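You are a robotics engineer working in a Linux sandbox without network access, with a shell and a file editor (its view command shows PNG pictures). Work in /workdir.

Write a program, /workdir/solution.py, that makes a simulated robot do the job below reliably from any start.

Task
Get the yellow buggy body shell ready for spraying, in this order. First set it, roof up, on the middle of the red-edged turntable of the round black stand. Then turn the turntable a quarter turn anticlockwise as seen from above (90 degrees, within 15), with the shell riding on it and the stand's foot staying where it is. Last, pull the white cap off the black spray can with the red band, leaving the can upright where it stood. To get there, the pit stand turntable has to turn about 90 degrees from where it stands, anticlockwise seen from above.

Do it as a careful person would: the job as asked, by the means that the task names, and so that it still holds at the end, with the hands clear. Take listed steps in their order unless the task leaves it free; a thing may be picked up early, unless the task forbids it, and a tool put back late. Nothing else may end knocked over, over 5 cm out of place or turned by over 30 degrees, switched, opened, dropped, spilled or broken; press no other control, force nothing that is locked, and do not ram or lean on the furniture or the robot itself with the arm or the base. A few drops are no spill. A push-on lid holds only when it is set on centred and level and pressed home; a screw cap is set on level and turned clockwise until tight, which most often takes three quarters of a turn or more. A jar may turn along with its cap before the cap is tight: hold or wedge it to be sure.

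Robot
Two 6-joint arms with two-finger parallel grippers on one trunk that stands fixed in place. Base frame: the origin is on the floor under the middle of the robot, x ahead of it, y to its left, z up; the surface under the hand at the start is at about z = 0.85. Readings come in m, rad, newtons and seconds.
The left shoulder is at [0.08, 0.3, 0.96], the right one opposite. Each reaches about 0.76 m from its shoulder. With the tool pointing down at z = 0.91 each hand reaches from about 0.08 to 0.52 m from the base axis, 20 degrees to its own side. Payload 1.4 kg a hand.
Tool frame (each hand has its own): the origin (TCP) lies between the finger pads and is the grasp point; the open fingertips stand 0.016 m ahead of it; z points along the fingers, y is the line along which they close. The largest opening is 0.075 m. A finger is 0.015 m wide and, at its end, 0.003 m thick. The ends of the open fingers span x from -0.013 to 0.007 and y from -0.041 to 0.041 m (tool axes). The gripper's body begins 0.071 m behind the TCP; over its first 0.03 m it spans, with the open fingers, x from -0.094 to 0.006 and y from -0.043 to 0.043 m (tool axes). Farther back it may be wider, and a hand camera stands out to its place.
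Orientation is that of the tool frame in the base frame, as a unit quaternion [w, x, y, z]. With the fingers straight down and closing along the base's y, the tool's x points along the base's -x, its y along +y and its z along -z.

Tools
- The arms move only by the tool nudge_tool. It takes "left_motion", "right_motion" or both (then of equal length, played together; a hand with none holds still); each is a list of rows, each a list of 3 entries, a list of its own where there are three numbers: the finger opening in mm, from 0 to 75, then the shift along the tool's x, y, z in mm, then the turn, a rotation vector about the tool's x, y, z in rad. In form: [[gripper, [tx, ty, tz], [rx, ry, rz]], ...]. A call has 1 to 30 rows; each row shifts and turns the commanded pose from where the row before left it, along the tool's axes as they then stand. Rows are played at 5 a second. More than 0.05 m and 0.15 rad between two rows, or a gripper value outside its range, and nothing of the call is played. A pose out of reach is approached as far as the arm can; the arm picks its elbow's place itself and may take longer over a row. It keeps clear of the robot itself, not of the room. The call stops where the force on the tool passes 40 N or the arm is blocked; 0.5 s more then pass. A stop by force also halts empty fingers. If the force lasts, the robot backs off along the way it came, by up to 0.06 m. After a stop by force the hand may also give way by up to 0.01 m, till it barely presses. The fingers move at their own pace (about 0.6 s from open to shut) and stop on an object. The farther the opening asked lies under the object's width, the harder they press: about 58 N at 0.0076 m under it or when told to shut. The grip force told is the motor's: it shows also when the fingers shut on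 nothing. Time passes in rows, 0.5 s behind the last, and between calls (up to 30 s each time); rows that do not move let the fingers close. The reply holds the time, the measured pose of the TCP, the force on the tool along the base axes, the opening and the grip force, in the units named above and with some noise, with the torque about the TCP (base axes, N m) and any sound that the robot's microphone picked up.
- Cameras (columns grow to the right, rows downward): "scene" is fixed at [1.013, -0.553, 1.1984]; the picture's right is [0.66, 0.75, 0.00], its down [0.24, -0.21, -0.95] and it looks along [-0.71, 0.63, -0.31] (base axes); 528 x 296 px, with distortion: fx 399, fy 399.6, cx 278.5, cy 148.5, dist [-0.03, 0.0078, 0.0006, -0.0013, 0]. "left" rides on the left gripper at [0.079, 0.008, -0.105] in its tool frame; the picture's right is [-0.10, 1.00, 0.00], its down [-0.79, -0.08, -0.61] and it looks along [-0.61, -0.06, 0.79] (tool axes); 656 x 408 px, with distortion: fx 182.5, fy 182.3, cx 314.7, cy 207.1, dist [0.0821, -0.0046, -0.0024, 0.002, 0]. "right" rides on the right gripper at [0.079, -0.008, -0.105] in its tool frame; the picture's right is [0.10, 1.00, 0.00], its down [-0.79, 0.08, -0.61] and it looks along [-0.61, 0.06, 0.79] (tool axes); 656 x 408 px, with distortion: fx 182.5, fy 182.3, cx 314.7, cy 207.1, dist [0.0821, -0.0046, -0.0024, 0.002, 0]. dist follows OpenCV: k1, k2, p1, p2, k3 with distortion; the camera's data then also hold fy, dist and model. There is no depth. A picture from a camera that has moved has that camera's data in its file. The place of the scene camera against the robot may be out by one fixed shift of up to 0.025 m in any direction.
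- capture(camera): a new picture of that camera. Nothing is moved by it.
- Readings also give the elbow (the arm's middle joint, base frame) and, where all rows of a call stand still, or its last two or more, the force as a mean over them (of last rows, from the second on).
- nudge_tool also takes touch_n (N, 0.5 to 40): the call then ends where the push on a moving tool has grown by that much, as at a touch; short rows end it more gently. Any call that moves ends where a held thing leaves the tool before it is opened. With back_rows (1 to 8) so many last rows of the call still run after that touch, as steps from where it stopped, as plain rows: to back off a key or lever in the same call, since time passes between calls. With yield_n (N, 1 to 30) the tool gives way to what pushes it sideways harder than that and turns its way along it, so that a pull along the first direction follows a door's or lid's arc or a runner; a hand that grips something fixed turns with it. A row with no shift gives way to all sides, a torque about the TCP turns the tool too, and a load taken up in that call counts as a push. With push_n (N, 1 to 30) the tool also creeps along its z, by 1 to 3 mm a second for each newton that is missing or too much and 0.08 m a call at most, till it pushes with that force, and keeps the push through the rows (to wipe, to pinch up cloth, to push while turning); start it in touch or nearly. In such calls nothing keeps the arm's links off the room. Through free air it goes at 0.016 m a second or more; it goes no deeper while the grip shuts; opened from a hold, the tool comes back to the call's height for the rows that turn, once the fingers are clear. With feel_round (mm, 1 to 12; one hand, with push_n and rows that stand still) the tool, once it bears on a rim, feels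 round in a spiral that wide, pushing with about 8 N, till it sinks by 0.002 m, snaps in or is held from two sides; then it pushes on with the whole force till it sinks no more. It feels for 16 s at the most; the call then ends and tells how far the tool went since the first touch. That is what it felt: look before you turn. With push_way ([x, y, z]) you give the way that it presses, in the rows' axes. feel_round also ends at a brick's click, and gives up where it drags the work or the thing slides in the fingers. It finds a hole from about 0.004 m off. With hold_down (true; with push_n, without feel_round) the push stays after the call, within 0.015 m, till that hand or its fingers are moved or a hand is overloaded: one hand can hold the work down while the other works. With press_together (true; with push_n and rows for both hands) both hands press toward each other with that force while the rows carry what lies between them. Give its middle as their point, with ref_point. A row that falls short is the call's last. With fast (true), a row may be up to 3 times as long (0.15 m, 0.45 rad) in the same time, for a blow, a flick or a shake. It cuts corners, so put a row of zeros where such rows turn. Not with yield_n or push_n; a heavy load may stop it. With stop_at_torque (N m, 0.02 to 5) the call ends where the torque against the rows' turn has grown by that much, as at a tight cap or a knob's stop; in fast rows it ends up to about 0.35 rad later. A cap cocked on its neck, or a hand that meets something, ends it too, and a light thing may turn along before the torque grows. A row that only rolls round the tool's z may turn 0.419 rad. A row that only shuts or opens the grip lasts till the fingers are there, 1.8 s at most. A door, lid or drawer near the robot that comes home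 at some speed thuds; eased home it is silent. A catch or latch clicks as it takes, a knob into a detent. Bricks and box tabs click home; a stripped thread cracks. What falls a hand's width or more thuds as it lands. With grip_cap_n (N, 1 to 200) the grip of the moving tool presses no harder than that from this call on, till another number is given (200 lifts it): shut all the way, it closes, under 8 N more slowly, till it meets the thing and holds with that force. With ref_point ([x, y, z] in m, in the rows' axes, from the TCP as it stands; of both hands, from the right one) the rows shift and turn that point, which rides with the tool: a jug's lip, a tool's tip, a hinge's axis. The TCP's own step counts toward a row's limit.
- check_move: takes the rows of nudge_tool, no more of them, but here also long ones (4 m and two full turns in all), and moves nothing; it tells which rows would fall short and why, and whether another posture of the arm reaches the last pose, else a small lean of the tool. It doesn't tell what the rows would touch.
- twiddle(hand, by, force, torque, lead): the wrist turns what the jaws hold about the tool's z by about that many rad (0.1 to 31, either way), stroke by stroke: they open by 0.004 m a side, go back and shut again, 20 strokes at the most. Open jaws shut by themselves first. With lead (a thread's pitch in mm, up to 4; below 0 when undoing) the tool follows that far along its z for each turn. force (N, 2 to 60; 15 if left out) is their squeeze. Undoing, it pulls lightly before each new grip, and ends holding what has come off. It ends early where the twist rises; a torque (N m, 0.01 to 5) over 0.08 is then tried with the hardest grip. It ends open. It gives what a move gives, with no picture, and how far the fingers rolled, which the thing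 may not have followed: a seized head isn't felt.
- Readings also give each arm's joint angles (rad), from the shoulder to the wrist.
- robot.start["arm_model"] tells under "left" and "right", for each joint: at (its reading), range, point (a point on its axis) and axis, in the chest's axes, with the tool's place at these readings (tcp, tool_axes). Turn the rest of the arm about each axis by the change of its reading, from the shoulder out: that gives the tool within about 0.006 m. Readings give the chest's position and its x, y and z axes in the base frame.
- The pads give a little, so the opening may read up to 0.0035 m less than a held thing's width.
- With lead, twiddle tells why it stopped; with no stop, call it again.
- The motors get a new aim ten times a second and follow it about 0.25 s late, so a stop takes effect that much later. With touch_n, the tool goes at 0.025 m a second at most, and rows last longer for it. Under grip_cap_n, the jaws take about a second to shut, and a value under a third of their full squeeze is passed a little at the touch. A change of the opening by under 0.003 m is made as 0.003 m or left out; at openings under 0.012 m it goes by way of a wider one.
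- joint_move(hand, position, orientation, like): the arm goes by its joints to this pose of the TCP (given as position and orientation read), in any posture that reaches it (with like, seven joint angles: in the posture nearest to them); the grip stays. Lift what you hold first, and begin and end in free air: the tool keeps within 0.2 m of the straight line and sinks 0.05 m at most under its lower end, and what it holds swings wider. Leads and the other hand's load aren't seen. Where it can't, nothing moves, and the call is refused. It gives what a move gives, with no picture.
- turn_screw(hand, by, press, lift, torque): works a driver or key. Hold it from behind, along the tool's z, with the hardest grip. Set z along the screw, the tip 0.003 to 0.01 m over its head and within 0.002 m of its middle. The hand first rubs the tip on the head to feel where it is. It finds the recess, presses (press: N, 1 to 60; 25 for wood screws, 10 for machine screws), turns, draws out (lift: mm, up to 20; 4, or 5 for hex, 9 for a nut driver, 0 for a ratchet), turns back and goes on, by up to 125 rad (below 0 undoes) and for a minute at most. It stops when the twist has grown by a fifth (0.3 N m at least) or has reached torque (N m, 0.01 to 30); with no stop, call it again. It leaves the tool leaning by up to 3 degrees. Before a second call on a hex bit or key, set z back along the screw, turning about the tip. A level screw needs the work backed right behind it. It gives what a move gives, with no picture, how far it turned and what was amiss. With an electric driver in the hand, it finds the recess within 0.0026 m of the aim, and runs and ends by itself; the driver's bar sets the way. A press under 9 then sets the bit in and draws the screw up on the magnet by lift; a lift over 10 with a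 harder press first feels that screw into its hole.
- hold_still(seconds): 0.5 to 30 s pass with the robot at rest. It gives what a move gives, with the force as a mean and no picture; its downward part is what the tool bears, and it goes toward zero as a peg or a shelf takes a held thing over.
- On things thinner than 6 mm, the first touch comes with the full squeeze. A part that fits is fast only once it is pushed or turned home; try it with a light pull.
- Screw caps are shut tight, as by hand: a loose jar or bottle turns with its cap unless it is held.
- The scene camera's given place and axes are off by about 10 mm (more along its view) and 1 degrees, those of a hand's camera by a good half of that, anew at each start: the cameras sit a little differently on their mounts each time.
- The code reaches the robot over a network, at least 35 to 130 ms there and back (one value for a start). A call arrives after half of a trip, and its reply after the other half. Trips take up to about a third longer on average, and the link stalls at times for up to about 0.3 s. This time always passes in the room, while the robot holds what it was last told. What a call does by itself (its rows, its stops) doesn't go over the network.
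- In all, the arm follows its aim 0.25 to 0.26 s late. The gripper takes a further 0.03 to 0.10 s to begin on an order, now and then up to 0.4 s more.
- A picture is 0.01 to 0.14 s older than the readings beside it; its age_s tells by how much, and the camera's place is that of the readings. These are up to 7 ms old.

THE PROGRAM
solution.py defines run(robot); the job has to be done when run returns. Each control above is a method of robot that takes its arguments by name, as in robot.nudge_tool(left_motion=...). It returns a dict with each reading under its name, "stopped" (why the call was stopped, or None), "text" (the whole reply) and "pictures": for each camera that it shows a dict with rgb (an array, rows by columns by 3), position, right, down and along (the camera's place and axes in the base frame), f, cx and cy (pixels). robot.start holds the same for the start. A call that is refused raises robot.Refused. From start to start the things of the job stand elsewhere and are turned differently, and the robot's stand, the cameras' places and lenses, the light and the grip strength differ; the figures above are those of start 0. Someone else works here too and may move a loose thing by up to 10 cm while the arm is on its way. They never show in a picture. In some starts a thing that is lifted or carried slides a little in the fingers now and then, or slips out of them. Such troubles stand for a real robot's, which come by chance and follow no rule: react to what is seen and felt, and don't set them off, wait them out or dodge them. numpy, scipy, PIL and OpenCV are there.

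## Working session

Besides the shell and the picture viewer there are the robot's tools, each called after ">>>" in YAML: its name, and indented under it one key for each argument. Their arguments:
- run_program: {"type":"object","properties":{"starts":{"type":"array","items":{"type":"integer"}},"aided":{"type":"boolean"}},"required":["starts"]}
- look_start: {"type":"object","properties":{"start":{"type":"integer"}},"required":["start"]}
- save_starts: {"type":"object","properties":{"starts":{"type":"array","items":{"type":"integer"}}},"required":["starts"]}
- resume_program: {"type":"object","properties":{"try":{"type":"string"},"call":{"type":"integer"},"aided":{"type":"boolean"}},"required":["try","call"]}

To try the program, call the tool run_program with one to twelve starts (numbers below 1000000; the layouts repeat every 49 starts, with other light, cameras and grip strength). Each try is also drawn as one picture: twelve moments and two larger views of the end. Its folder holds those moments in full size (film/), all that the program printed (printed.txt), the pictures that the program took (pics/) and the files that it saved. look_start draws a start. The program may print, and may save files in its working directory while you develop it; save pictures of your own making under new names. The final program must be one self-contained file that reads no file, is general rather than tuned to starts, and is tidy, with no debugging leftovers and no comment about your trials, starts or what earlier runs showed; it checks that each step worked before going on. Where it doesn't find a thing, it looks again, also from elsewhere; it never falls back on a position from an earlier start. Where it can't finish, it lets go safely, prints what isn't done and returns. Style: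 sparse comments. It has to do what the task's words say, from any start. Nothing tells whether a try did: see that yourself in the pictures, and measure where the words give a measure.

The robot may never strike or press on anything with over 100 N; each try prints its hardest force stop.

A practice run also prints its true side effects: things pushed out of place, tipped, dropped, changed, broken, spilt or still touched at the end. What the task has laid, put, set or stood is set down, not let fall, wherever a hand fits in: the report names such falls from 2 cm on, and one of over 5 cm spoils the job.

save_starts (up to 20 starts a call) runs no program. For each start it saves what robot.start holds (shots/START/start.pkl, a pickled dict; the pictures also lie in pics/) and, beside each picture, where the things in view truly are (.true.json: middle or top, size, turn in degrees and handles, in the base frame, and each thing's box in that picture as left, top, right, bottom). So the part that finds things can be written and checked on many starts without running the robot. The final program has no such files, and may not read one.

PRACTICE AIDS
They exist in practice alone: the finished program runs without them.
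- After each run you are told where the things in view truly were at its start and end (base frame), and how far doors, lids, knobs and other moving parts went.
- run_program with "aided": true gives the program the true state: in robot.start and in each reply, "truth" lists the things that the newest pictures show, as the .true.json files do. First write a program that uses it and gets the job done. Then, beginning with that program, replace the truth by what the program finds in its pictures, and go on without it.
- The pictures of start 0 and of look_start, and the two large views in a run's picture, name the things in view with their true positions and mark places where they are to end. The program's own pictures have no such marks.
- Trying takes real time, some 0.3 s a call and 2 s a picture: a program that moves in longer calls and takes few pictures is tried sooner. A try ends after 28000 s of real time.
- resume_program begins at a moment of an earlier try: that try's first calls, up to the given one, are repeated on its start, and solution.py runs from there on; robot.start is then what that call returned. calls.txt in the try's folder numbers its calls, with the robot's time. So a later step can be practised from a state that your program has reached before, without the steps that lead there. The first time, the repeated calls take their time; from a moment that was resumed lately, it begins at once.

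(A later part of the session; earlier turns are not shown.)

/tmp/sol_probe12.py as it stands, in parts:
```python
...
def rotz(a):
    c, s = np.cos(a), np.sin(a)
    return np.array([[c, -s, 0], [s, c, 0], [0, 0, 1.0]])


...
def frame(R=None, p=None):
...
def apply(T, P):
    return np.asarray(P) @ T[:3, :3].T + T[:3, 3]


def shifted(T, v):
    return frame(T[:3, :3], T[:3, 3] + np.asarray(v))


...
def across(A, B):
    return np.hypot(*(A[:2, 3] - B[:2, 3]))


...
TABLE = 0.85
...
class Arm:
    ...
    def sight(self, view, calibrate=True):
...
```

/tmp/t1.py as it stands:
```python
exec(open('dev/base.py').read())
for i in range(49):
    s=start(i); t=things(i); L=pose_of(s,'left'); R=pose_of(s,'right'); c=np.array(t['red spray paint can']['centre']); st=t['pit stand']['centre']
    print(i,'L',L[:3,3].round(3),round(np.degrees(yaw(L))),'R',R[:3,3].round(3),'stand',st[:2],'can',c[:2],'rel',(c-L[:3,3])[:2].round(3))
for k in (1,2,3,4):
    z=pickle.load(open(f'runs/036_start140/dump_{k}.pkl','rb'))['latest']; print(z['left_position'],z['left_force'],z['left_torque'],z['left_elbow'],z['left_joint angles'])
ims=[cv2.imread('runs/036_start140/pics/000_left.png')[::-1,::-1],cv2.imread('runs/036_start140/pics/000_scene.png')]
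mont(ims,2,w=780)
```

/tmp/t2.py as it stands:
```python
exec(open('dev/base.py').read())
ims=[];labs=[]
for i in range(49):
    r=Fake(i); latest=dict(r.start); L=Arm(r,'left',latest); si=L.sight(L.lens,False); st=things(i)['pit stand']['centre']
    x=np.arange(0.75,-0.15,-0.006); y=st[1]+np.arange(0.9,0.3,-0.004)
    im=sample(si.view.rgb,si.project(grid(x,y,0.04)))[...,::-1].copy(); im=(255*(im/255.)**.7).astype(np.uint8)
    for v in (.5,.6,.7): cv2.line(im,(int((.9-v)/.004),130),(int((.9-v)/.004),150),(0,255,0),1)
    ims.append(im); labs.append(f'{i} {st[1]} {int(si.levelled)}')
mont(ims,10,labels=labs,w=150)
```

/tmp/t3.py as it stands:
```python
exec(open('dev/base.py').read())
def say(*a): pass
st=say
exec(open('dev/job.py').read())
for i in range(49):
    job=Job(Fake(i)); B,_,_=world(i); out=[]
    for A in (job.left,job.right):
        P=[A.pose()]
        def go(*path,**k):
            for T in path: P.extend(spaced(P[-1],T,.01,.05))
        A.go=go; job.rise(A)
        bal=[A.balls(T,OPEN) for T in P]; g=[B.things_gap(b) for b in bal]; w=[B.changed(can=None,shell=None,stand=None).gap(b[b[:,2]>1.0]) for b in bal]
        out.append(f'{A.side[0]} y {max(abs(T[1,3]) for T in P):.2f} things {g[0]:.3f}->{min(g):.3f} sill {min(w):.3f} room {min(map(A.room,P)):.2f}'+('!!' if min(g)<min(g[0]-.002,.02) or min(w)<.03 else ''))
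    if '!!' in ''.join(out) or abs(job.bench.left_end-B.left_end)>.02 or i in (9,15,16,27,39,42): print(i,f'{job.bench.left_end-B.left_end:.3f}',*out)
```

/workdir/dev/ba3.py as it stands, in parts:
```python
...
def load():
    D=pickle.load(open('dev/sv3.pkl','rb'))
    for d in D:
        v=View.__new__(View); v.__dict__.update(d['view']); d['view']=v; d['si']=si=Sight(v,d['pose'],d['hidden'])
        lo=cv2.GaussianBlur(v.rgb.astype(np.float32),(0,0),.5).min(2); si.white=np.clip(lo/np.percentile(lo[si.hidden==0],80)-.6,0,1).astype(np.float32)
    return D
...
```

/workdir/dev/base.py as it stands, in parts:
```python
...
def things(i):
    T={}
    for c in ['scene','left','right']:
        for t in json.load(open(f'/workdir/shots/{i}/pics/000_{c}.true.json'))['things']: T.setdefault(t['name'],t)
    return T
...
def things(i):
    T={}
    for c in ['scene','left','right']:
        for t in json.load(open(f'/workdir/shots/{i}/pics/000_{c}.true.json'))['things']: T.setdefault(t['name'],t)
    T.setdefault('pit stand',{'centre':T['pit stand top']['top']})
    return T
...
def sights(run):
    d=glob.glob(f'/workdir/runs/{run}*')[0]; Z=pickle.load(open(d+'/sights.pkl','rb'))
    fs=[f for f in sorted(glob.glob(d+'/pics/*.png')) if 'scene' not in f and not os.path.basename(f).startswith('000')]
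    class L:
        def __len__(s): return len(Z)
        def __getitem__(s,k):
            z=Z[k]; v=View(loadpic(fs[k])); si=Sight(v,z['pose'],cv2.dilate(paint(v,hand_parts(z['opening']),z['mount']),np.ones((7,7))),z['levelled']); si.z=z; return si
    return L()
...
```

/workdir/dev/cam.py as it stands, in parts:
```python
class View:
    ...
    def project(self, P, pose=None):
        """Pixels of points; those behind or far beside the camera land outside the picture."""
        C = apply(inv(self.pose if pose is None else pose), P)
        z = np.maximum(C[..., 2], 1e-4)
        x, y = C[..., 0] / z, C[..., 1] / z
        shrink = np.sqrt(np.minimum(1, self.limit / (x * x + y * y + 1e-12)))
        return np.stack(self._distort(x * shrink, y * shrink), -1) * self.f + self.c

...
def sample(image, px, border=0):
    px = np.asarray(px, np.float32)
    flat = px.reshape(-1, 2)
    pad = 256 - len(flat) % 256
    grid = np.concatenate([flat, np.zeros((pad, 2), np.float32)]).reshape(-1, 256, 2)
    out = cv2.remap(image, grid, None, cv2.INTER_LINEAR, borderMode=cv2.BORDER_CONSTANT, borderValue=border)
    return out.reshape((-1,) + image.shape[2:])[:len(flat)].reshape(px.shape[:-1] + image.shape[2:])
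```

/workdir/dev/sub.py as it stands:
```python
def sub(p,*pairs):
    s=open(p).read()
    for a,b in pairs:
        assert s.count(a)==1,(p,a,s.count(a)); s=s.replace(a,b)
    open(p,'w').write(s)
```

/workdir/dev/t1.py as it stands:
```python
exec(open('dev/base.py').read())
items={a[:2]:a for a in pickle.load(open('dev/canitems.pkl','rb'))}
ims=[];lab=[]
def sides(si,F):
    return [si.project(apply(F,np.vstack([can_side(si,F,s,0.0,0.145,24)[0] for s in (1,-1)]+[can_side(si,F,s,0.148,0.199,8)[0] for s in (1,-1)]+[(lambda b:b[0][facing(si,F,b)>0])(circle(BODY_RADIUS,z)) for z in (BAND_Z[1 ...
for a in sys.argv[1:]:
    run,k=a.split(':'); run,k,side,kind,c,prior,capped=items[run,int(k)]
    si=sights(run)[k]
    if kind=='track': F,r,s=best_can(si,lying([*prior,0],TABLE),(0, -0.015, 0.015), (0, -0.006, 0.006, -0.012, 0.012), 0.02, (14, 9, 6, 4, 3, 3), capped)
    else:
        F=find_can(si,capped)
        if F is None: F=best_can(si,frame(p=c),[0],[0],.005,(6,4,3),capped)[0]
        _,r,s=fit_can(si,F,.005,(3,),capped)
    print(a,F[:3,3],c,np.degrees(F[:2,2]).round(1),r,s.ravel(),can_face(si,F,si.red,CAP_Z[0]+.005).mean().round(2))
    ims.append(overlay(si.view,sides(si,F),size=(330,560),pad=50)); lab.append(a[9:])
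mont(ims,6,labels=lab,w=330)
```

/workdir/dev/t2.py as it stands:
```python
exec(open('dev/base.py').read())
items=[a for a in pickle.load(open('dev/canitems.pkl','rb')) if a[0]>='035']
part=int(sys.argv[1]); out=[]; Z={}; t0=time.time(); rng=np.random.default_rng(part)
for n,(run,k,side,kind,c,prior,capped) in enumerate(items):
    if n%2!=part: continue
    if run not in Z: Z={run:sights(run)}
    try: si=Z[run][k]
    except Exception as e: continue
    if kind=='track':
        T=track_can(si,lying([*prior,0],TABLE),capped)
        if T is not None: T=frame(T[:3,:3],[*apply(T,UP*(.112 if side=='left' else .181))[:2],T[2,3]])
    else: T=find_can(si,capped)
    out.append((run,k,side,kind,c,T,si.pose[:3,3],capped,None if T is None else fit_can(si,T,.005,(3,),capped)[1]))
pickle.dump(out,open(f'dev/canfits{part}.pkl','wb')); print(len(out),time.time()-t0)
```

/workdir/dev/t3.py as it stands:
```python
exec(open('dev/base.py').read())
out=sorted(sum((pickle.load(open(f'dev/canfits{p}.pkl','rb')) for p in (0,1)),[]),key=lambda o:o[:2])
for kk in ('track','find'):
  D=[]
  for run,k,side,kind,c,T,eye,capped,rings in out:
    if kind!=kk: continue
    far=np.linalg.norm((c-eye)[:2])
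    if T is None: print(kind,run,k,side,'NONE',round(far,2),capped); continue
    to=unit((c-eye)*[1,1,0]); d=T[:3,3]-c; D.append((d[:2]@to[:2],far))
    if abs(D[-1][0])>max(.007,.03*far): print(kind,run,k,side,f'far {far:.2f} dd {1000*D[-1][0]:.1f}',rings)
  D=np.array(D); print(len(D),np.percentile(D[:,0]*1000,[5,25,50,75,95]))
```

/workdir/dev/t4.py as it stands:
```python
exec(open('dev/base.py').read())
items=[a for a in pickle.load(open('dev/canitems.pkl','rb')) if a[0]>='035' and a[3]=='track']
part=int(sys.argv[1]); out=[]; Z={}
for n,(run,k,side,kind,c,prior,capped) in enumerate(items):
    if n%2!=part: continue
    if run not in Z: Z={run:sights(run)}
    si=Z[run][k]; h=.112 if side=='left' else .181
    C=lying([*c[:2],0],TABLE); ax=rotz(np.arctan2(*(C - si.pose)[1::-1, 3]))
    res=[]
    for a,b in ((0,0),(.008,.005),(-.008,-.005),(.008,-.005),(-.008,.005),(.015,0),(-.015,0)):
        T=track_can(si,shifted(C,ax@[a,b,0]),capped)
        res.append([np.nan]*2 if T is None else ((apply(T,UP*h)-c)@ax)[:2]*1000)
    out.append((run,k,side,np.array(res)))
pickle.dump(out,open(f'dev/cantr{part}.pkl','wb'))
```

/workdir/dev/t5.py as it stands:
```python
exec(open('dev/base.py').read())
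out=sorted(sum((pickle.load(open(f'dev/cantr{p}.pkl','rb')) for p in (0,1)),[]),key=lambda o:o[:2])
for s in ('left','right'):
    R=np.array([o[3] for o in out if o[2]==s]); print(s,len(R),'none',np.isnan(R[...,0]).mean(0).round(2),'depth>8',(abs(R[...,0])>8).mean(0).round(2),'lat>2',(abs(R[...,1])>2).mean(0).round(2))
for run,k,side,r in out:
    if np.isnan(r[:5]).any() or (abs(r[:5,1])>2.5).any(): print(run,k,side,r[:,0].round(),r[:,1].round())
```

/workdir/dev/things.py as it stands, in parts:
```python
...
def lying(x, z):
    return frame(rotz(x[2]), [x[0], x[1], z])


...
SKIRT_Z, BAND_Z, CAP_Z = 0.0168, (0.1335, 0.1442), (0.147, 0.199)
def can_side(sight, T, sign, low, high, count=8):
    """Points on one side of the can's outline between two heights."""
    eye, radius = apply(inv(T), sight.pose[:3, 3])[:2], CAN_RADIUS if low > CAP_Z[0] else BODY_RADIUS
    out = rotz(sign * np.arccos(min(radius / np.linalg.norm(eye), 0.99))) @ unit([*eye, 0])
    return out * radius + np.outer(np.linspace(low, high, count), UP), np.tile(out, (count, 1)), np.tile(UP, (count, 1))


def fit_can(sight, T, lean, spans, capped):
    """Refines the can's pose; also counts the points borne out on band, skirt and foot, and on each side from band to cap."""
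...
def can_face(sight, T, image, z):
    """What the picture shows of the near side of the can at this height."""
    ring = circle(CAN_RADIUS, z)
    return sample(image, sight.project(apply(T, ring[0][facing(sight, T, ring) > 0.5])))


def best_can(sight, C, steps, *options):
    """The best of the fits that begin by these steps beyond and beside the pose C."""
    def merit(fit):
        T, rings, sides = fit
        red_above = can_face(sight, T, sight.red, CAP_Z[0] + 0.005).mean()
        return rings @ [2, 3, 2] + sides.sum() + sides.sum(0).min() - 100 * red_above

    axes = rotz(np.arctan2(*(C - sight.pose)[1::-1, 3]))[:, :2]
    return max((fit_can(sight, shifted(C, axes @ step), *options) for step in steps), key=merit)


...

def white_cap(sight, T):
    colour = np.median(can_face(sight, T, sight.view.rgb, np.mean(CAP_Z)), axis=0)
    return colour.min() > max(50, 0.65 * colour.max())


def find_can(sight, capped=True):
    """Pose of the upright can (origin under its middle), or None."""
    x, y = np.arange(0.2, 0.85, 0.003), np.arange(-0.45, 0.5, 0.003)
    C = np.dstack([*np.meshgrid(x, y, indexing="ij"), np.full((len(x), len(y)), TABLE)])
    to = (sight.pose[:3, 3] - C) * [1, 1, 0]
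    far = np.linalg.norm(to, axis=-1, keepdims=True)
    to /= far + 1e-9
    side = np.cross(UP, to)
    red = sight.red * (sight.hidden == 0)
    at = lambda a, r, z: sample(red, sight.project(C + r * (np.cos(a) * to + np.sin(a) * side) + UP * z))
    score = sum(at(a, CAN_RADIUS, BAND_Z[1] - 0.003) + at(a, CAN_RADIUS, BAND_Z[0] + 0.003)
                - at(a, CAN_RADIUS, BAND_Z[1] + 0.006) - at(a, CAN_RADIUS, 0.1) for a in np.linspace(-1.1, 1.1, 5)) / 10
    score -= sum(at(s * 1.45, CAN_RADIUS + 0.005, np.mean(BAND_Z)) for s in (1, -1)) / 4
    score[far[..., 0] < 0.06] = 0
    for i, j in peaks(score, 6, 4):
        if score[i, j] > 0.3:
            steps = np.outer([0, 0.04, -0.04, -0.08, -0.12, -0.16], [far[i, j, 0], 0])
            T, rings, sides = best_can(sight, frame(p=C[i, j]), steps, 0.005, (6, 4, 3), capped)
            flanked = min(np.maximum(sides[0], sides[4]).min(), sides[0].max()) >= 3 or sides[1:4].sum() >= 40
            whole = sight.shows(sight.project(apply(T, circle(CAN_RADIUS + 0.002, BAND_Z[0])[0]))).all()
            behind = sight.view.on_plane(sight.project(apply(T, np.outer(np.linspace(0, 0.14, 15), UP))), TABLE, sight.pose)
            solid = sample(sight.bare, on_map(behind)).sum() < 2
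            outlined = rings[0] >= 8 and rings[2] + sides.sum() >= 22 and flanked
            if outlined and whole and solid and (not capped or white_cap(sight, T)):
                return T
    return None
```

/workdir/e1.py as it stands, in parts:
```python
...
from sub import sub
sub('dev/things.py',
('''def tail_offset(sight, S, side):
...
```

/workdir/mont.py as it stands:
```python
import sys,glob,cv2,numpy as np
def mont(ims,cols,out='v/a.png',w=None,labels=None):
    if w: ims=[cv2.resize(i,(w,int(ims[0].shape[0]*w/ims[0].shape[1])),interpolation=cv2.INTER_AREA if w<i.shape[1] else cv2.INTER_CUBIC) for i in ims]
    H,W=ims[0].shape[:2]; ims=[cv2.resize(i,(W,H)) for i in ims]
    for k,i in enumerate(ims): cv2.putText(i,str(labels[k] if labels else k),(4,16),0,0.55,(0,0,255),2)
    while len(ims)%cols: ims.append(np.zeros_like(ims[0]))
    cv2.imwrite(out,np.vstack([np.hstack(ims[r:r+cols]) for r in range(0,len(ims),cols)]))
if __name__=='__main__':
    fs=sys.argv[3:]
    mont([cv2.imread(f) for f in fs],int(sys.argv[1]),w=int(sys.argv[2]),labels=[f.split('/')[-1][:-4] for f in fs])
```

```bash
cd /workdir; export OMP_NUM_THREADS=1; python3 - <<'E'
s=open('dev/things.py').read()
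i=s.index('def best_can('); j=s.index('def white_cap(')
new='''def best_can(sight, C, depths, offsets, *options):
    """The best of the fits that begin this much beyond and beside the pose C."""
    axes, fits = rotz(np.arctan2(*(C - sight.pose)[1::-1, 3])), []
    for step in product(depths, offsets, [0]):
        T, rings, sides = fit = fit_can(sight, shifted(C, axes @ step), *options)
        red_above = can_face(sight, T, sight.red, CAP_Z[0] + 0.005).mean()
        fits.append((rings @ [2, 3, 2] + sides.sum() + sides.sum(0).min() - 100 * red_above - 15 * (step[0] != 0), fit))
    return max(fits, key=lambda t: t[0])[1]


def track_can(sight, C, capped=True):
    """Pose of the can from close by, where glare may hide one side of it; or None."""
    T, rings, sides = best_can(sight, C, (0, -0.012), (0, -0.006, 0.006, -0.012, 0.012), 0.02, (14, 9, 6, 4, 3, 3), capped)
    return T if rings[0] >= 3 and sides.sum(0).min() + rings[1] >= 5 and rings.sum() + sides.sum() >= 30 else None


'''
s=s[:i]+new+s[j:]
s=s.replace("""            steps = np.outer([0, 0.04, -0.04, -0.08, -0.12, -0.16], [far[i, j, 0], 0])
            T, rings, sides = best_can(sight, frame(p=C[i, j]), steps, 0.005, (6, 4, 3), capped)
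""","""            T, rings, sides = best_can(sight, frame(p=C[i, j]), far[i, j] * np.arange(-4, 2) / 25, [0], 0.005, (6, 4, 3), capped)
""")
open('dev/things.py','w').write(s)
E
python3 dev/t4.py 0 & python3 dev/t4.py 1; wait; python3 dev/t5.py
```

```text
left 102 none [0.02 0.02 0.02 0.02 0.01 0.02 0.01] depth>8 [0.05 0.02 0.06 0.03 0.08 0.01 0.08] lat>2 [0.02 0.   0.03 0.01 0.04 0.   0.04]
right 85 none [0. 0. 0. 0. 0. 0. 0.] depth>8 [0.   0.02 0.   0.   0.01 0.04 0.  ] lat>2 [0.   0.01 0.   0.   0.01 0.02 0.  ]
036_start111 27 left [nan nan nan nan nan nan nan] [nan nan nan nan nan nan nan]
038_start111 13 left [nan  0. -2. -0. -1. -0. -1.] [nan  0.  0.  0.  0.  0.  0.]
042_start1013 16 left [  0.   0.  nan   0. -13.   0. -13.] [-0. -0. nan -0.  2. -0.  2.]
042_start1049 13 right [-0. 12. -2.  1.  8. 13. -3.] [-0.  2. -0. -0.  3.  2. -1.]
060_start2010 15 left [-2. nan -2. nan -3. nan -3.] [ 0. nan  0. nan  0. nan  0.]
067_start2023 20 left [-26.  -1. -27.  -1. -27.  -1. -27.] [-4.  0. -4.  0. -4.  0. -4.]
067_start2023 21 left [-23.   0. -23.   0. -23.   0. -23.] [-4. -0. -4. -0. -4. -0. -4.]
067_start2027 24 left [-1. -1. -2. -3. -2. -1. -3.] [-0. -0. -1. -4. -1. -0. -1.]
```

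```bash
cd /workdir; export OMP_NUM_THREADS=1; python3 dev/t2.py 0 & python3 dev/t2.py 1; wait; python3 dev/t3.py | awk '/NONE/ || !/ 1[0-9] 1[0-9]\]/'
```

```text
373 154.9409728050232
374 161.2093026638031
track 036_start111 27 left NONE 0.18 False
track 042_start1013 15 left far 0.20 dd -14.4 [8 6 0]
track 042_start1013 16 left far 0.20 dd -13.0 [8 5 0]
track 042_start1013 23 left far 0.19 dd -8.0 [8 6 0]
track 060_start2010 15 left NONE 0.18 True
track 067_start2023 20 left far 0.19 dd -26.7 [12 13  0]
track 067_start2023 21 left far 0.18 dd -22.9 [13 13  0]
track 067_start2024 38 left far 0.18 dd -8.3 [10 15  0]
track 067_start2024 39 left far 0.19 dd -7.7 [10 16  0]
185 [-6.4035 -0.7599 -0.0376  0.018   1.0491]
find 036_start111 2 right NONE 0.44 True
find 036_start111 16 left far 0.26 dd -10.6 [17 16  6]
find 038_start105 21 right NONE 0.46 False
find 038_start107 8 right NONE 0.52 True
find 038_start107 19 right far 0.46 dd -28.0 [19  8  8]
find 038_start111 2 right NONE 0.49 True
find 038_start111 12 left far 0.26 dd -10.6 [18 16  4]
find 046_start13 27 right NONE 0.49 True
find 060_start2014 8 right NONE 0.31 True
find 060_start2016 15 right far 0.21 dd 14.2 [18  9  7]
find 067_start2022 12 left far 0.20 dd -9.2 [17  8 15]
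554 [-9.8591 -1.706  -0.5349  0.2058  1.2586]
```

```bash
cd /workdir; export OMP_NUM_THREADS=1; python3 - <<'E'
import sys; sys.path.insert(0,'dev')
from sub import sub
sub('dev/things.py',("np.arange(-4, 2) / 25","np.arange(-6, 2) / 25"),("return T if rings[0] >= 3 and sides","return T if rings.sum() >= 6 and sides"))
sub('dev/t1.py',("best_can(si,lying([*prior,0],TABLE),(0, -0.015, 0.015)","best_can(si,lying([*prior,0],TABLE),(0, -0.012)"))
E
python3 dev/t1.py 060_start2014:8 038_start107:8 060_start2016:15 042_start1013:15 060_start2010:15 038_start107:19
```

```text
060_start2014:8 [0.467  0.0914 0.8503] [0.4673 0.1133 0.8498] [-0.   0.1] [16 17 17] [2 8 8 8 8 8 8 8 0 8] 0.0
038_start107:8 [0.4355 0.3175 0.8538] [0.4356 0.3187 0.8535] [-0.  0.] [15 10 15] [0 8 8 8 8 8 8 8 0 8] 0.0
060_start2016:15 [0.5901 0.1324 0.8486] [0.5778 0.1248 0.8503] [-0.  0.] [18  9  7] [2 0 8 8 8 8 8 8 0 8] 0.0
042_start1013:15 [0.598  0.2785 0.8466] [0.6073 0.2671 0.85  ] [-0.3 -0.4] [8 6 0] [8 0 8 0 8 0 8 0 0 0] 0.0
060_start2010:15 [0.588  0.201  0.8483] [0.5876 0.2009 0.85  ] [-0.5  0.7] [ 2 14  0] [8 8 8 7 8 8 8 8 8 8] 0.0
038_start107:19 [0.4363 0.2562 0.8497] [0.4428 0.2835 0.8521] [-0.1  0. ] [19  8  8] [8 8 0 8 8 8 8 8 0 0] 0.0
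```

View /workdir/v/a.png

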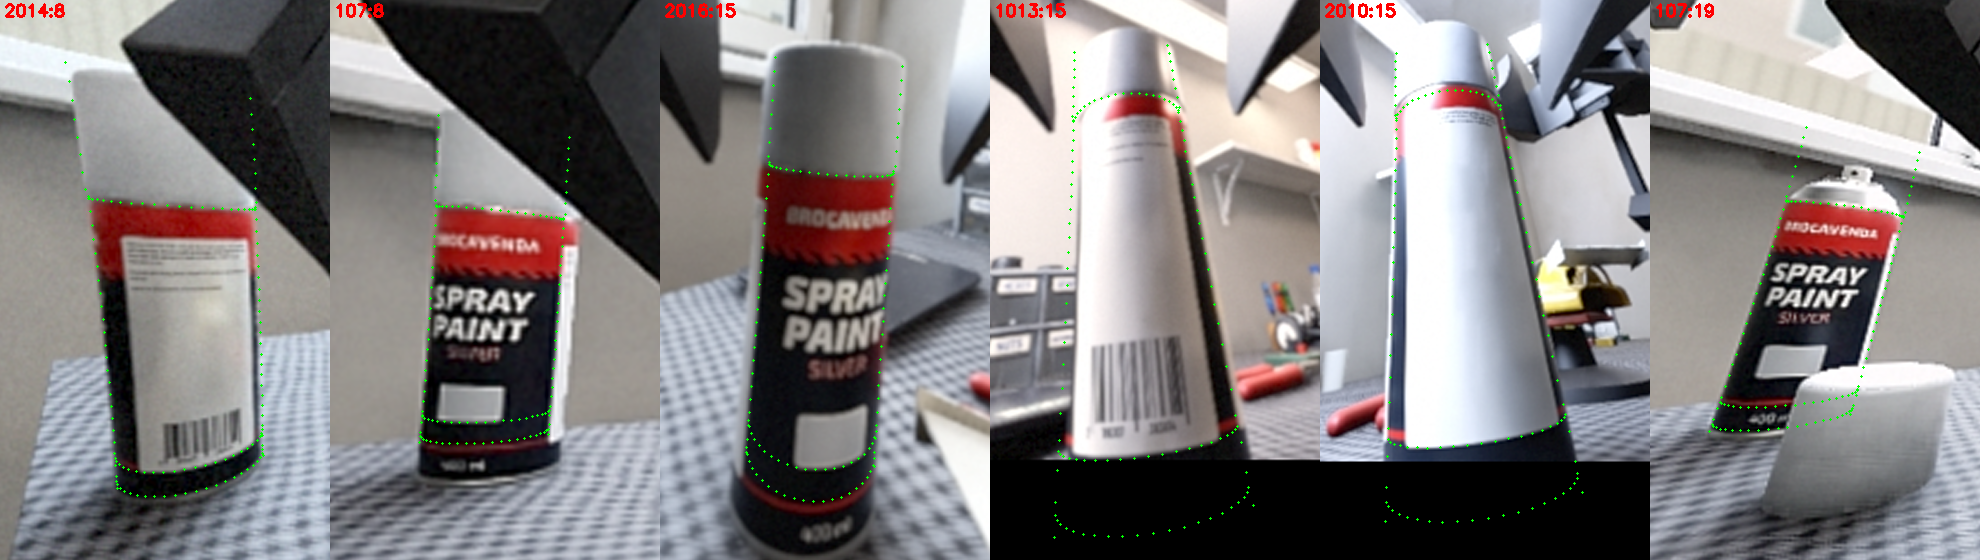

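```bash
cd /workdir; export OMP_NUM_THREADS=1; grep -n -A6 "^def sample" dev/cam.py; cat > dev/t6.py <<'E'
exec(open('dev/base.py').read())
items={a[:2]:a for a in pickle.load(open('dev/canitems.pkl','rb'))}
for a in sys.argv[1:]:
    run,k=a.split(':'); run,k,side,kind,c,prior,capped=items[run,int(k)]
    si=sights(run)[k]; C=frame(p=c); ax=rotz(np.arctan2(*(C - si.pose)[1::-1, 3])); far=across(C,si.pose)
    for d in np.arange(-7,2)/25:
        T,r,s=fit_can(si,shifted(C,ax@[d*far,0,0]),.005,(6,4,3),capped)
        out=np.vstack([(lambda q:q[0]+.0025*q[1])(can_side(si,T,g,*BAND_Z)) for g in (1,-1)])
        print(round(d,2),((T-C)[:3,3]@ax*1000).round(),r,s.ravel(),r@[2,3,2]+s.sum()+s.sum(0).min(),[can_face(si,T,si.red,z).mean().round(2) for z in (.152,.002)],sample(si.red,si.project(apply(T,out))).mean().round(2))
E
python3 dev/t6.py 060_start2016:15 038_start107:8
```

```text
50:def sample(image, px, border=0):
51-    px = np.asarray(px, np.float32)
52-    flat = px.reshape(-1, 2)
53-    pad = 256 - len(flat) % 256
54-    grid = np.concatenate([flat, np.zeros((pad, 2), np.float32)]).reshape(-1, 256, 2)
55-    out = cv2.remap(image, grid, None, cv2.INTER_LINEAR, borderMode=cv2.BORDER_CONSTANT, borderValue=border)
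56-    return out.reshape((-1,) + image.shape[2:])[:len(flat)].reshape(px.shape[:-1] + image.shape[2:])
-0.28 [-56.   1.   0.] [0 0 0] [0 0 0 0 0 0 0 0 0 0] 0 [np.float32(0.13), np.float32(0.0)] 0.0
-0.24 [-48.   8.   0.] [0 0 0] [8 0 8 0 8 0 0 0 0 0] 24 [np.float32(0.02), np.float32(0.0)] 0.06
-0.2 [-32.   5.   4.] [14  1  0] [8 0 8 0 8 0 0 0 0 0] 55 [np.float32(0.0), np.float32(0.02)] 0.07
-0.16 [-22.   3.   3.] [16  5  0] [8 0 8 0 8 0 0 0 0 0] 71 [np.float32(0.0), np.float32(0.05)] 0.05
-0.12 [-22.   3.   3.] [16  5  0] [8 0 8 0 8 0 0 0 0 0] 71 [np.float32(0.0), np.float32(0.05)] 0.04
-0.08 [-22.   3.   3.] [16  5  0] [8 0 8 0 8 0 0 0 0 0] 71 [np.float32(0.0), np.float32(0.05)] 0.04
-0.04 [-9.  0.  1.] [18 15 16] [8 8 8 0 0 0 8 0 0 0] 153 [np.float32(0.0), np.float32(0.01)] 0.03
0.0 [-0.  0.  0.] [18  0  5] [8 8 8 0 0 0 8 0 0 0] 86 [np.float32(0.0), np.float32(0.01)] 0.19
0.04 [12.  3. -1.] [18  9 11] [0 8 8 8 8 0 0 0 0 0] 133 [np.float32(0.0), np.float32(0.91)] 0.44
-0.28 [-144.   -9.    0.] [0 0 0] [0 5 0 8 0 8 0 8 0 5] 34 [np.float32(0.0), np.float32(0.0)] 0.01
-0.24 [-115.   -7.    1.] [0 5 2] [0 5 0 8 0 8 0 8 0 6] 54 [np.float32(0.01), np.float32(0.0)] 0.03
-0.2 [-80.  -5.   1.] [ 0 17 17] [0 6 0 8 8 8 7 8 0 7] 152 [np.float32(0.0), np.float32(0.0)] 0.04
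-0.16 [-65.  -4.  -3.] [13 17 17] [0 8 8 8 8 8 8 8 0 8] 199 [np.float32(0.0), np.float32(0.0)] 0.12
-0.12 [-64.  -4.  -3.] [13 17 17] [0 8 8 8 8 8 8 8 0 8] 199 [np.float32(0.0), np.float32(0.0)] 0.13
-0.08 [-64.  -4.  -3.] [13 17 17] [0 8 8 8 8 8 8 8 0 8] 199 [np.float32(0.0), np.float32(0.0)] 0.14
-0.04 [-2.  0.  0.] [15 10 15] [0 8 8 8 8 8 8 8 0 8] 178 [np.float32(0.0), np.float32(0.87)] 0.49
0.0 [-1.  0.  0.] [15 10 15] [0 8 8 8 8 8 8 8 0 8] 178 [np.float32(0.0), np.float32(0.87)] 0.5
0.04 [-0.  0.  0.] [16 10 15] [0 8 8 8 8 8 8 8 0 8] 180 [np.float32(0.0), np.float32(0.86)] 0.51
```

```bash
cd /workdir; export OMP_NUM_THREADS=1; python3 - <<'E'
import sys; sys.path.insert(0,'dev')
from sub import sub
sub('dev/things.py',("""        red_above = can_face(sight, T, sight.red, CAP_Z[0] + 0.005).mean()
""","""        # A fit that lies too far off has the band on its cap or the stripe at its foot.
        stray_red = sum(can_face(sight, T, sight.red, z).mean() for z in (0.002, CAP_Z[0] + 0.005))
"""),("100 * red_above","100 * stray_red"))
E
python3 dev/t2.py 0 & python3 dev/t2.py 1; wait; python3 dev/t3.py | awk '/NONE/ || !/ 1[0-9] 1[0-9]\]/'
python3 - <<'E'
exec(open('dev/base.py').read())
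out=sorted(sum((pickle.load(open(f'dev/canfits{p}.pkl','rb')) for p in (0,1)),[]),key=lambda o:o[:2])
print([(o[0],o[1],o[8].tolist(),round(np.linalg.norm((o[4]-o[6])[:2]),2)) for o in out if o[3]=='find' and o[5] is not None and o[8][1]<8])
E
```

```text
374 175.69437527656555
373 176.23569416999817
track 036_start111 27 left NONE 0.18 False
track 038_start111 13 left NONE 0.18 True
track 042_start1013 15 left far 0.20 dd -14.4 [8 6 0]
track 042_start1013 16 left far 0.20 dd -13.0 [8 5 0]
track 042_start1013 23 left far 0.19 dd -8.0 [8 6 0]
track 067_start2023 20 left far 0.19 dd -26.7 [12 13  0]
track 067_start2023 21 left far 0.18 dd -22.9 [13 13  0]
track 067_start2024 38 left far 0.18 dd -8.3 [10 15  0]
track 067_start2024 39 left far 0.19 dd -7.7 [10 16  0]
185 [-6.4035 -0.7985 -0.0376  0.018   1.0491]
find 036_start111 2 right NONE 0.44 True
find 036_start111 16 left far 0.26 dd -10.6 [17 16  6]
find 038_start105 21 right NONE 0.46 False
find 038_start107 8 right NONE 0.52 True
find 038_start107 19 right far 0.46 dd -28.0 [19  8  8]
find 038_start111 2 right NONE 0.49 True
find 038_start111 12 left far 0.26 dd -10.6 [18 16  4]
find 046_start13 27 right NONE 0.49 True
find 060_start2014 8 right NONE 0.31 True
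find 067_start2022 12 left far 0.20 dd -9.2 [17  8 15]
554 [-9.8591 -1.706  -0.5444  0.1945  1.2458]
[('035_start120', 21, [18, 3, 1], np.float64(0.25)), ('038_start105', 1, [19, 4, 16], np.float64(0.64)), ('042_start1019', 0, [18, 5, 3], np.float64(0.18)), ('042_start1043', 3, [18, 4, 4], np.float64(0.32)), ('057_start235', 0, [17, 5, 3], np.float64(0.18)), ('057_start284', 0, [17, 5, 2], np.float64(0.19)), ('058_start235', 0, [17, 5, 3], np.float64(0.18)), ('059_start1019', 0, [18, 5, 2], np.float64(0.18)), ('059_start235', 0, [17, 5, 3], np.float64(0.18)), ('060_start2010', 1, [19, 3, 12], np.float64(0.6)), ('060_start2016', 1, [19, 4, 15], np.float64(0.64)), ('067_start2028', 0, [18, 6, 15], np.float64(0.41)), ('067_start2030', 2, [20, 6, 15], np.float64(0.48))]
```

```bash
cd /workdir; export OMP_NUM_THREADS=1; python3 dev/t6.py 035_start120:21 042_start1019:0 042_start1043:3 | sed 's/np.float32//g'; python3 dev/t1.py 035_start120:21 042_start1019:0 042_start1043:3 057_start284:0 067_start2028:0 067_start2030:2
```

```text
-0.28 [-70.   3.  -0.] [0 3 0] [0 0 0 0 0 0 0 0 0 0] 9 [(0.0), (0.0)] 0.0
-0.24 [-60.   8.  -0.] [0 2 0] [5 0 8 0 8 0 8 0 8 0] 43 [(0.0), (0.0)] 0.07
-0.2 [-46.   6.   0.] [0 5 2] [6 0 8 0 8 0 8 0 8 0] 57 [(0.0), (0.0)] 0.12
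-0.16 [-36.   4.  -4.] [14  6  0] [1 0 8 0 8 0 8 0 8 0] 79 [(0.0), (0.0)] 0.25
-0.12 [-13.  -2.  -2.] [18 16 16] [8 8 0 8 0 8 0 8 0 8] 172 [(0.0), (0.0)] 0.03
-0.08 [-13.  -2.  -2.] [18 16 16] [8 8 0 8 0 8 8 8 0 8] 188 [(0.0), (0.0)] 0.03
-0.04 [-13.  -2.  -2.] [18 16 16] [8 8 0 8 0 8 0 8 0 8] 172 [(0.0), (0.0)] 0.04
0.0 [0. 0. 0.] [18  2  0] [5 8 8 8 8 8 8 8 8 8] 156 [(0.0), (0.0)] 0.29
0.04 [1. 0. 0.] [18  3  0] [3 8 8 8 8 8 8 8 8 8] 155 [(0.0), (0.0)] 0.31
-0.28 [-50.   4.  -0.] [4 0 0] [0 0 0 0 1 6 0 8 0 8] 32 [(0.01), (0.0)] 0.0
-0.24 [-49.   1.  -0.] [2 0 0] [0 0 0 0 0 6 0 8 0 8] 26 [(0.01), (0.0)] 0.0
-0.2 [-34.   0.  -0.] [0 0 0] [0 0 0 0 0 8 0 8 0 8] 24 [(0.61), (0.0)] 0.0
-0.16 [-30.   5.   0.] [0 0 0] [8 0 0 5 8 8 8 8 0 8] 77 [(0.76), (0.0)] 0.0
-0.12 [-18.   3.   0.] [4 0 0] [8 0 4 8 8 8 8 4 8 8] 100 [(0.85), (0.0)] 0.0
-0.08 [-17.   3.  -1.] [5 0 0] [8 0 5 8 8 8 8 8 8 8] 111 [(0.86), (0.0)] 0.0
-0.04 [ 0.  0. -1.] [18  5  3] [4 3 8 8 8 8 8 8 8 8] 163 [(0.0), (0.0)] 0.0
0.0 [ 0.  0. -1.] [18  5  3] [4 3 8 8 8 8 8 8 8 8] 163 [(0.0), (0.0)] 0.0
0.04 [ 0.  0. -1.] [18  5  3] [4 3 8 8 8 8 8 8 8 8] 163 [(0.0), (0.0)] 0.0
-0.28 [-86.  -1.   0.] [0 1 1] [0 0 0 0 0 0 0 0 0 0] 5 [(0.0), (0.0)] 0.0
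-0.24 [-78.  -1.  -0.] [0 0 1] [0 0 0 0 0 0 0 0 0 0] 2 [(0.0), (0.0)] 0.0
-0.2 [-63.  -4.  -0.] [0 1 0] [0 0 0 0 0 0 0 0 0 0] 3 [(0.0), (0.01)] 0.0
-0.16 [-48.   9.   0.] [3 1 0] [8 0 8 0 8 0 8 0 0 0] 41 [(0.05), (0.0)] 0.18
-0.12 [-38.   7.  -0.] [2 5 0] [8 0 8 0 8 0 8 0 0 0] 51 [(0.2), (0.02)] 0.17
-0.08 [-23.   2.  -0.] [0 1 1] [8 0 0 8 0 8 8 0 8 0] 61 [(0.94), (0.0)] 0.0
-0.04 [-6. -0.  1.] [16 14 16] [7 7 0 8 0 8 0 8 8 0] 167 [(0.03), (0.02)] 0.02
0.0 [-5. -0.  0.] [16 14 16] [7 7 0 8 0 8 0 8 8 0] 167 [(0.03), (0.02)] 0.02
0.04 [-1. -0.  1.] [18  5  9] [4 4 0 8 0 8 0 8 8 8] 129 [(0.01), (0.0)] 0.02
035_start120:21 [0.5195 0.1589 0.8525] [0.5197 0.1591 0.8525] [ 0.2 -0.1] [18  3  1] [3 8 8 8 8 8 8 8 8 8] 0.0
042_start1019:0 [0.3839 0.1666 0.8481] [0.3841 0.1665 0.8481] [-0.2 -0.3] [18  5  3] [4 3 8 8 8 8 8 8 8 8] 0.0
042_start1043:3 [0.4962 0.1189 0.8506] [0.4959 0.1188 0.8509] [ 0.2 -0.2] [18  4  4] [4 4 6 8 0 8 0 8 8 8] 0.01
057_start284:0 [0.3836 0.1673 0.8485] [0.3835 0.1674 0.8485] [-0.3 -0.3] [17  5  2] [3 2 8 8 8 8 8 8 8 8] 0.0
067_start2028:0 [0.5916 0.0824 0.8511] [0.5926 0.0819 0.8508] [0.1 0.1] [18  6 15] [7 6 0 8 0 8 0 8 0 8] 0.01
067_start2030:2 [0.5016 0.0746 0.8488] [0.5015 0.0721 0.8489] [ 0.1 -0.1] [20  6 15] [8 8 8 8 8 0 8 0 8 0] 0.02
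```

View /workdir/v/a.png

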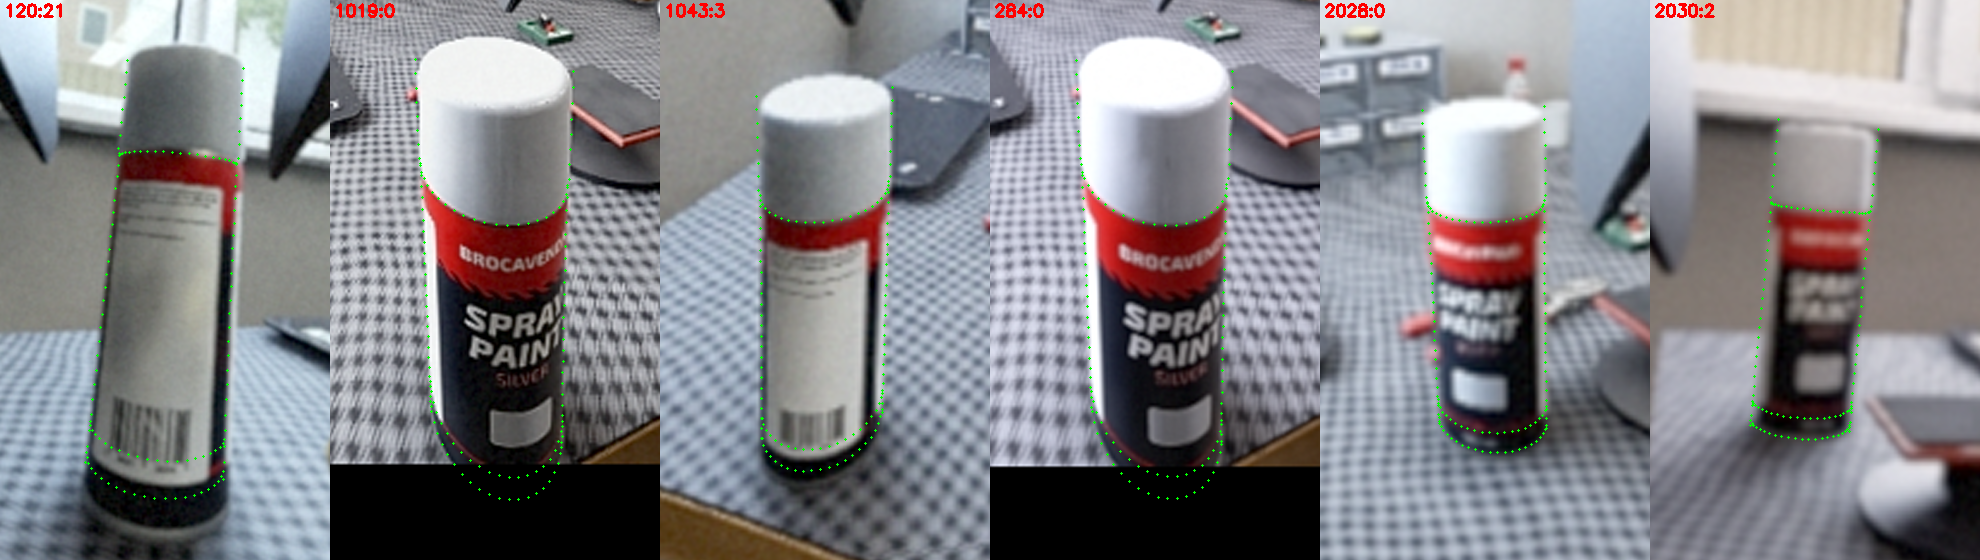

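```bash
cd /workdir; export OMP_NUM_THREADS=1; python3 - <<'E'
import sys; sys.path.insert(0,'dev')
from sub import sub
sub('dev/things.py',("rings @ [2, 3, 2]","rings @ [3, 5, 4]"))
E
python3 dev/t2.py 0 & python3 dev/t2.py 1; wait; python3 dev/t3.py | awk '/NONE/ || !/ 1[0-9] 1[0-9]\]/'
python3 - <<'E'
exec(open('dev/base.py').read())
out=sorted(sum((pickle.load(open(f'dev/canfits{p}.pkl','rb')) for p in (0,1)),[]),key=lambda o:o[:2])
print([(o[0],o[1],o[8].tolist(),round(float(np.linalg.norm((o[4]-o[6])[:2])),2)) for o in out if o[3]=='find' and o[5] is not None and o[8][1]<8])
E
sed -n 95,125p runs/067_start2025/log.txt | cut -c1-170; grep -n "spot can" runs/067_start2025/log.txt | head -12; cat dev/dry.py
```

```text
374 170.36299395561218
373 173.00766825675964
track 036_start111 27 left NONE 0.18 False
track 038_start111 13 left NONE 0.18 True
track 042_start1013 15 left far 0.20 dd -14.4 [8 6 0]
track 042_start1013 16 left far 0.20 dd -13.0 [8 5 0]
track 042_start1013 23 left far 0.19 dd -8.0 [8 6 0]
track 067_start2023 20 left far 0.19 dd -26.7 [12 13  0]
track 067_start2023 21 left far 0.18 dd -22.9 [13 13  0]
track 067_start2024 38 left far 0.18 dd -8.3 [10 15  0]
track 067_start2024 39 left far 0.19 dd -7.7 [10 16  0]
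185 [-6.4035 -0.8116 -0.0376  0.018   1.0491]
find 036_start111 2 right NONE 0.44 True
find 036_start111 16 left far 0.26 dd -10.6 [17 16  6]
find 038_start105 21 right NONE 0.46 False
find 038_start107 8 right NONE 0.52 True
find 038_start107 19 right far 0.46 dd -28.0 [19  8  8]
find 038_start111 2 right NONE 0.49 True
find 038_start111 12 left far 0.26 dd -10.6 [18 16  4]
find 046_start13 27 right NONE 0.49 True
find 060_start2014 8 right NONE 0.31 True
find 067_start2022 12 left far 0.20 dd -9.2 [17  8 15]
554 [-10.6162  -1.7394  -0.5591   0.1654   1.2252]
[('038_start105', 1, [19, 4, 16], 0.64), ('042_start1019', 0, [18, 5, 3], 0.18), ('057_start235', 0, [17, 5, 3], 0.18), ('057_start284', 0, [17, 5, 2], 0.19), ('058_start235', 0, [17, 5, 3], 0.18), ('059_start1019', 0, [18, 5, 2], 0.18), ('059_start235', 0, [17, 5, 3], 0.18), ('060_start2010', 1, [19, 3, 12], 0.6), ('067_start2021', 38, [18, 7, 16], 0.25), ('067_start2028', 0, [18, 6, 15], 0.41), ('067_start2030', 2, [20, 6, 15], 0.48)]
cap lifted right t 201.1 p [0.4455 0.2589 1.0842] lead [ 0.6  1.5 -8.8] F [-2.7 -3.1  0.4] op 0.0641 
cap up right t 203.1 p [0.433  0.2014 1.0664] lead [  6.6 -19.4  22.1] F [ 9.7 16.6 -0.9] op 0.0644 
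#22 look right lev True area 0.037 True miss [1.1 0.  0.2 0.9] dq [ 0.5  0.2 -0.1 -3.   1.6  0.2] [-6.8  2.9  0.2]
cap down right t 216.0 p [ 0.4904 -0.1092  0.8879] lead [-17.2  -8.1 -20.1] F [-0.3  0.1  0.3] op 0.0647 
  back 0.003 [-0.7  6.7 -3.5]
  back 0.007 [ 0.6  2.8 -7.7]
  back 0.012 [  1.3  -0.6 -11.8]
  back 0.018 [ -0.5   0.7 -17.8]
  back 0.025 [  0.3  -0.9 -24.8]
  back 0.035 [  0.5   2.7 -36.3]
  back 0.05 [ -3.    1.9 -49.9]
  back 0.08 [  1.1  -0.1 -79.9]
===== the can is not seen upright at its place 231.5
#23 look right lev True area 0.026 True miss [ 3.5 -0.5  0.3  0.1] dq [ 0.4  0.2 -0.1 -2.9  1.6  0.1] [-7.5  3.6  0.6]
  spot can [0.4224 0.2456 0.8519] -0.0 
===== the shell is not seen in place at the end 240.6
#24 look right lev True area 0.028 True miss [-3.7  0.5 -0.5  0.7] dq [ 0.6  0.1 -0.  -3.   1.6  0.2] [-6.5  2.2 -0.7]
  spot shell [ 0.5818 -0.0026  0.902 ] -41.7 
counts [[11, 19], [13, 19]] dyaw -2.3 match 0.9 476
  spot stand [0.5743 0.0038 0.85  ] 87.9 
  spot can [0.422  0.2429 0.8505] 0.0 
  fused [0.4222 0.2449]
OFFSET [-9.9 -0.3]
3:  spot can MISS
5:  spot can [0.4371 0.2587 0.8509] -0.0 
11:  spot can MISS
32:  spot can [0.443  0.2581 0.8502] -0.0 
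52:  spot can [0.4452 0.2573 0.8508] 0.0 
58:  spot can [0.4439 0.2592 0.8511] -0.0 
60:  spot can [0.4369 0.2581 0.8484] -0.0 
62:  spot can [0.4377 0.2562 0.8507] -0.0 
65:  spot can [0.4452 0.2592 0.85  ] 0.0 
68:  spot can [0.4428 0.2631 0.85  ] 0.0 
74:  spot can [0.4441 0.259  0.8515] -0.0 
76:  spot can [0.4414 0.2565 0.8501] -0.0 
"""Dry run of the whole job with perfect sight: finds plans and routes that fail. usage: dry.py SEED MOVE STARTS"""
exec(open('dev/base.py').read())
import traceback
LOG=[]
def say(*a): LOG.append(' '.join(map(str,a)))
def st(*a): pass
dbg_drop=dbg_spot=dbg_watch=dbg_offset=dbg_push=dbg_can=lambda *a:None
def dbg_dump(job): pass
exec(open('dev/job.py').read().replace("print('TROUBLE', trouble)","pass"))
class Rob(Fake):
    class Refused(Exception): pass
class S_:
    levelled=True
    def __init__(s,arm): s.pose=arm.pose()@arm.mount; s.view=arm.lens
    def cover(s,*a): pass
    def project(s,P): return s.view.project(P,s.pose)
    def shows(s,px,m=3): return s.view.inside(px,m)
track_shell=lambda sight,S,**k:(S,1.)
fit_stand=lambda sight,T,*a,**k:(T,np.array([[20,20],[15,15]]))
fit_plate=lambda sight,T,*a,**k:(T,.9,100)
end_offset=lambda *a:0
track_can=lambda sight,C,capped=True:C
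CUR={}
def put(arm,T):
    x,y,z,w=Rotation.from_matrix(T[:3,:3]).as_quat(); arm.latest[arm.side+'_orientation']=[w,x,y,z]; arm.latest[arm.side+'_position']=T[:3,3].copy()
def send(self,commands,step=.02,turn=.08,rest=0,**o):
    job=CUR['job']; poses=[self.command]
    for T in commands: poses+=spaced(poses[-1],T,max(step,.012),turn)
    who=[f.name for f in traceback.extract_stack() if f.filename=='<string>' and f.name in Job.__dict__][-2:]
    for T in poses[1:]:
        put(self,T); room=self.kin.solve(T)[1]
        if room<CUR['room'][0]: CUR['room']=(round(room,3),self.side,who,[f.lineno for f in traceback.extract_stack() if f.filename=='<string>' and f.name in Job.__dict__][-1],T[:3,3].round(3),round(np.degrees(tilt_of(T))))
        if 'travel' in who or 'survey' in who:
            b=self.balls(self.pose(),self.opening()); load=job.loads.get(self.side)
            g=min(CUR['B'].changed(**job.things).gap(b,**({load[0]:None} if load else {})),ball_gap(b,self.other.balls(self.other.pose(),self.other.opening())))
            if g<CUR['gap'][0]: CUR['gap']=(round(g,3),self.side,who)
    self.command=poses[-1]; CUR['t']+=.2*(len(poses)+rest)+.5; self.latest['stopped']=None; self.latest['text']=''
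    w=self.grip/1000
    if w==0:
        if 'pinch_shell' in who: w=.044
        elif 'take' in who: w=.064
        elif self.opening()<.07: w=self.opening()
    self.latest[self.side+'_opening']=w
Arm.send=send
def look(self,arm,calibrate=False): CUR['looks']+=1; rebare(self); return S_(arm)
def rebare(job):
    B=CUR['B']; b=job.bench; b.left_end=B.left_end
    if CUR['looks']<=2 or True:
        t=B.changed(**job.things); t.eyes={**B.eyes,**b.eyes}; m=CUR['mat'].copy()
        for n in t.things:
            if n!='cap' and n not in [l[0] for l in job.loads.values()]: m&=~t.footprint(n,.006,True)
        b.bare|=m
Job.look=look
def spot(self,sight,name):
    T=self.things.get(name,CUR['B'].things[name])
    if not sight.shows(sight.project(apply(T,OUTLINES[name]))).mean()>.8: return False
    self.things[name]=T; self.bench.eyes[name]=sight.pose[:3,3]; return True
Job.spot=spot; Job.glimpse_can=lambda self,sight:self.spot(sight,"can")
Bench.note=lambda *a,**k:None
def pop_cap(self):
    self.cap_off=True; self.right.send([raised(self.right.command,.02)])
Job.pop_cap=pop_cap
def layout(i,seed,move):
    rng=np.random.default_rng(seed*1000+i); B,_,_=world(i); s=B.things['stand'][:3,3]
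    X,Y=CELLS[...,0]-s[0],CELLS[...,1]-s[1]; rect=lambda x0,x1,y0,y1:(X>x0)&(X<x1)&(Y>y0)&(Y<y1)
    mat=rect(-.175,.3,-.65,.39)&~rect(.135,1,-.5,-.27)&~rect(.09,.16,-.04,.15)&~rect(.13,1,.17,1)&~rect(.18,1,-.14,-.085)
    moved=''
    for name in ([] if move=='-' else [rng.choice(move.split(','))]):
        for _ in range(200):
            a=rng.uniform(0,2*np.pi); d=rng.uniform(.03,.1)*np.array([np.cos(a),np.sin(a),0]); T=shifted(B.things[name],d)@frame(rotz(rng.normal(0,.2)))
            if name=='can': T=frame(p=T[:3,3])
            o=outline(name,T); o2=np.vstack([o,*[o+[*e,0,0] for e in .01*SIDES]])
            if sample(mat.astype(np.uint8),on_map(o2[:,:3])).all() and B.things_gap(o,**{name:None})>.02: B.things[name]=T; moved=f'{name}{(d[:2]*100).round()}'; break
    return B,mat,rng,moved
def dry(i,seed,move):
    B,mat,rng,moved=layout(i,seed,move); del LOG[:]
    job=Job(Rob(i)); CUR.update(job=job,B=B,mat=mat,room=(9,),gap=(9,),t=0,looks=0); job.left.latest['time_s']=0
    for A in (job.left,job.right):
        A.dbg=(0,0); A.offsets=np.zeros(7); A.shift=np.zeros(3); T0=A.pose(); A.offsets=rng.normal(0,1,7)*READING_SPREAD[:7]; A.shift=np.array([*(T0-A.pose())[:2,3],rng.normal(-.001,.002)])
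    t=time.time(); res='ok'
    try:
        for step in (job.survey,job.set_shell,job.turn_plate,job.pull_cap,job.restore_can,job.review):
            job.attempt(step,2)
        job.park(job.left); job.park(job.right)
    except Failed as e: res=f'FAILED {step.__name__}: {e} @'+'/'.join(f.name for f in traceback.extract_tb(e.__traceback__)[3:])
    notes=[l[:60] for l in LOG if l.startswith(('TROUBLE','SHIFT','plan None'))]
    print(i,moved,res,f'{CUR["t"]:.0f}s cpu {time.time()-t:.0f}',*(['room',CUR['room']] if CUR['room'][0]<.0 else []),*(['gap',CUR['gap']] if CUR['gap'][0]<.003 else []),notes or '',flush=True)
    return job
if __name__=='__main__':
    for i in ([int(a) for a in sys.argv[3:]]): dry(i,int(sys.argv[1]),sys.argv[2])
```

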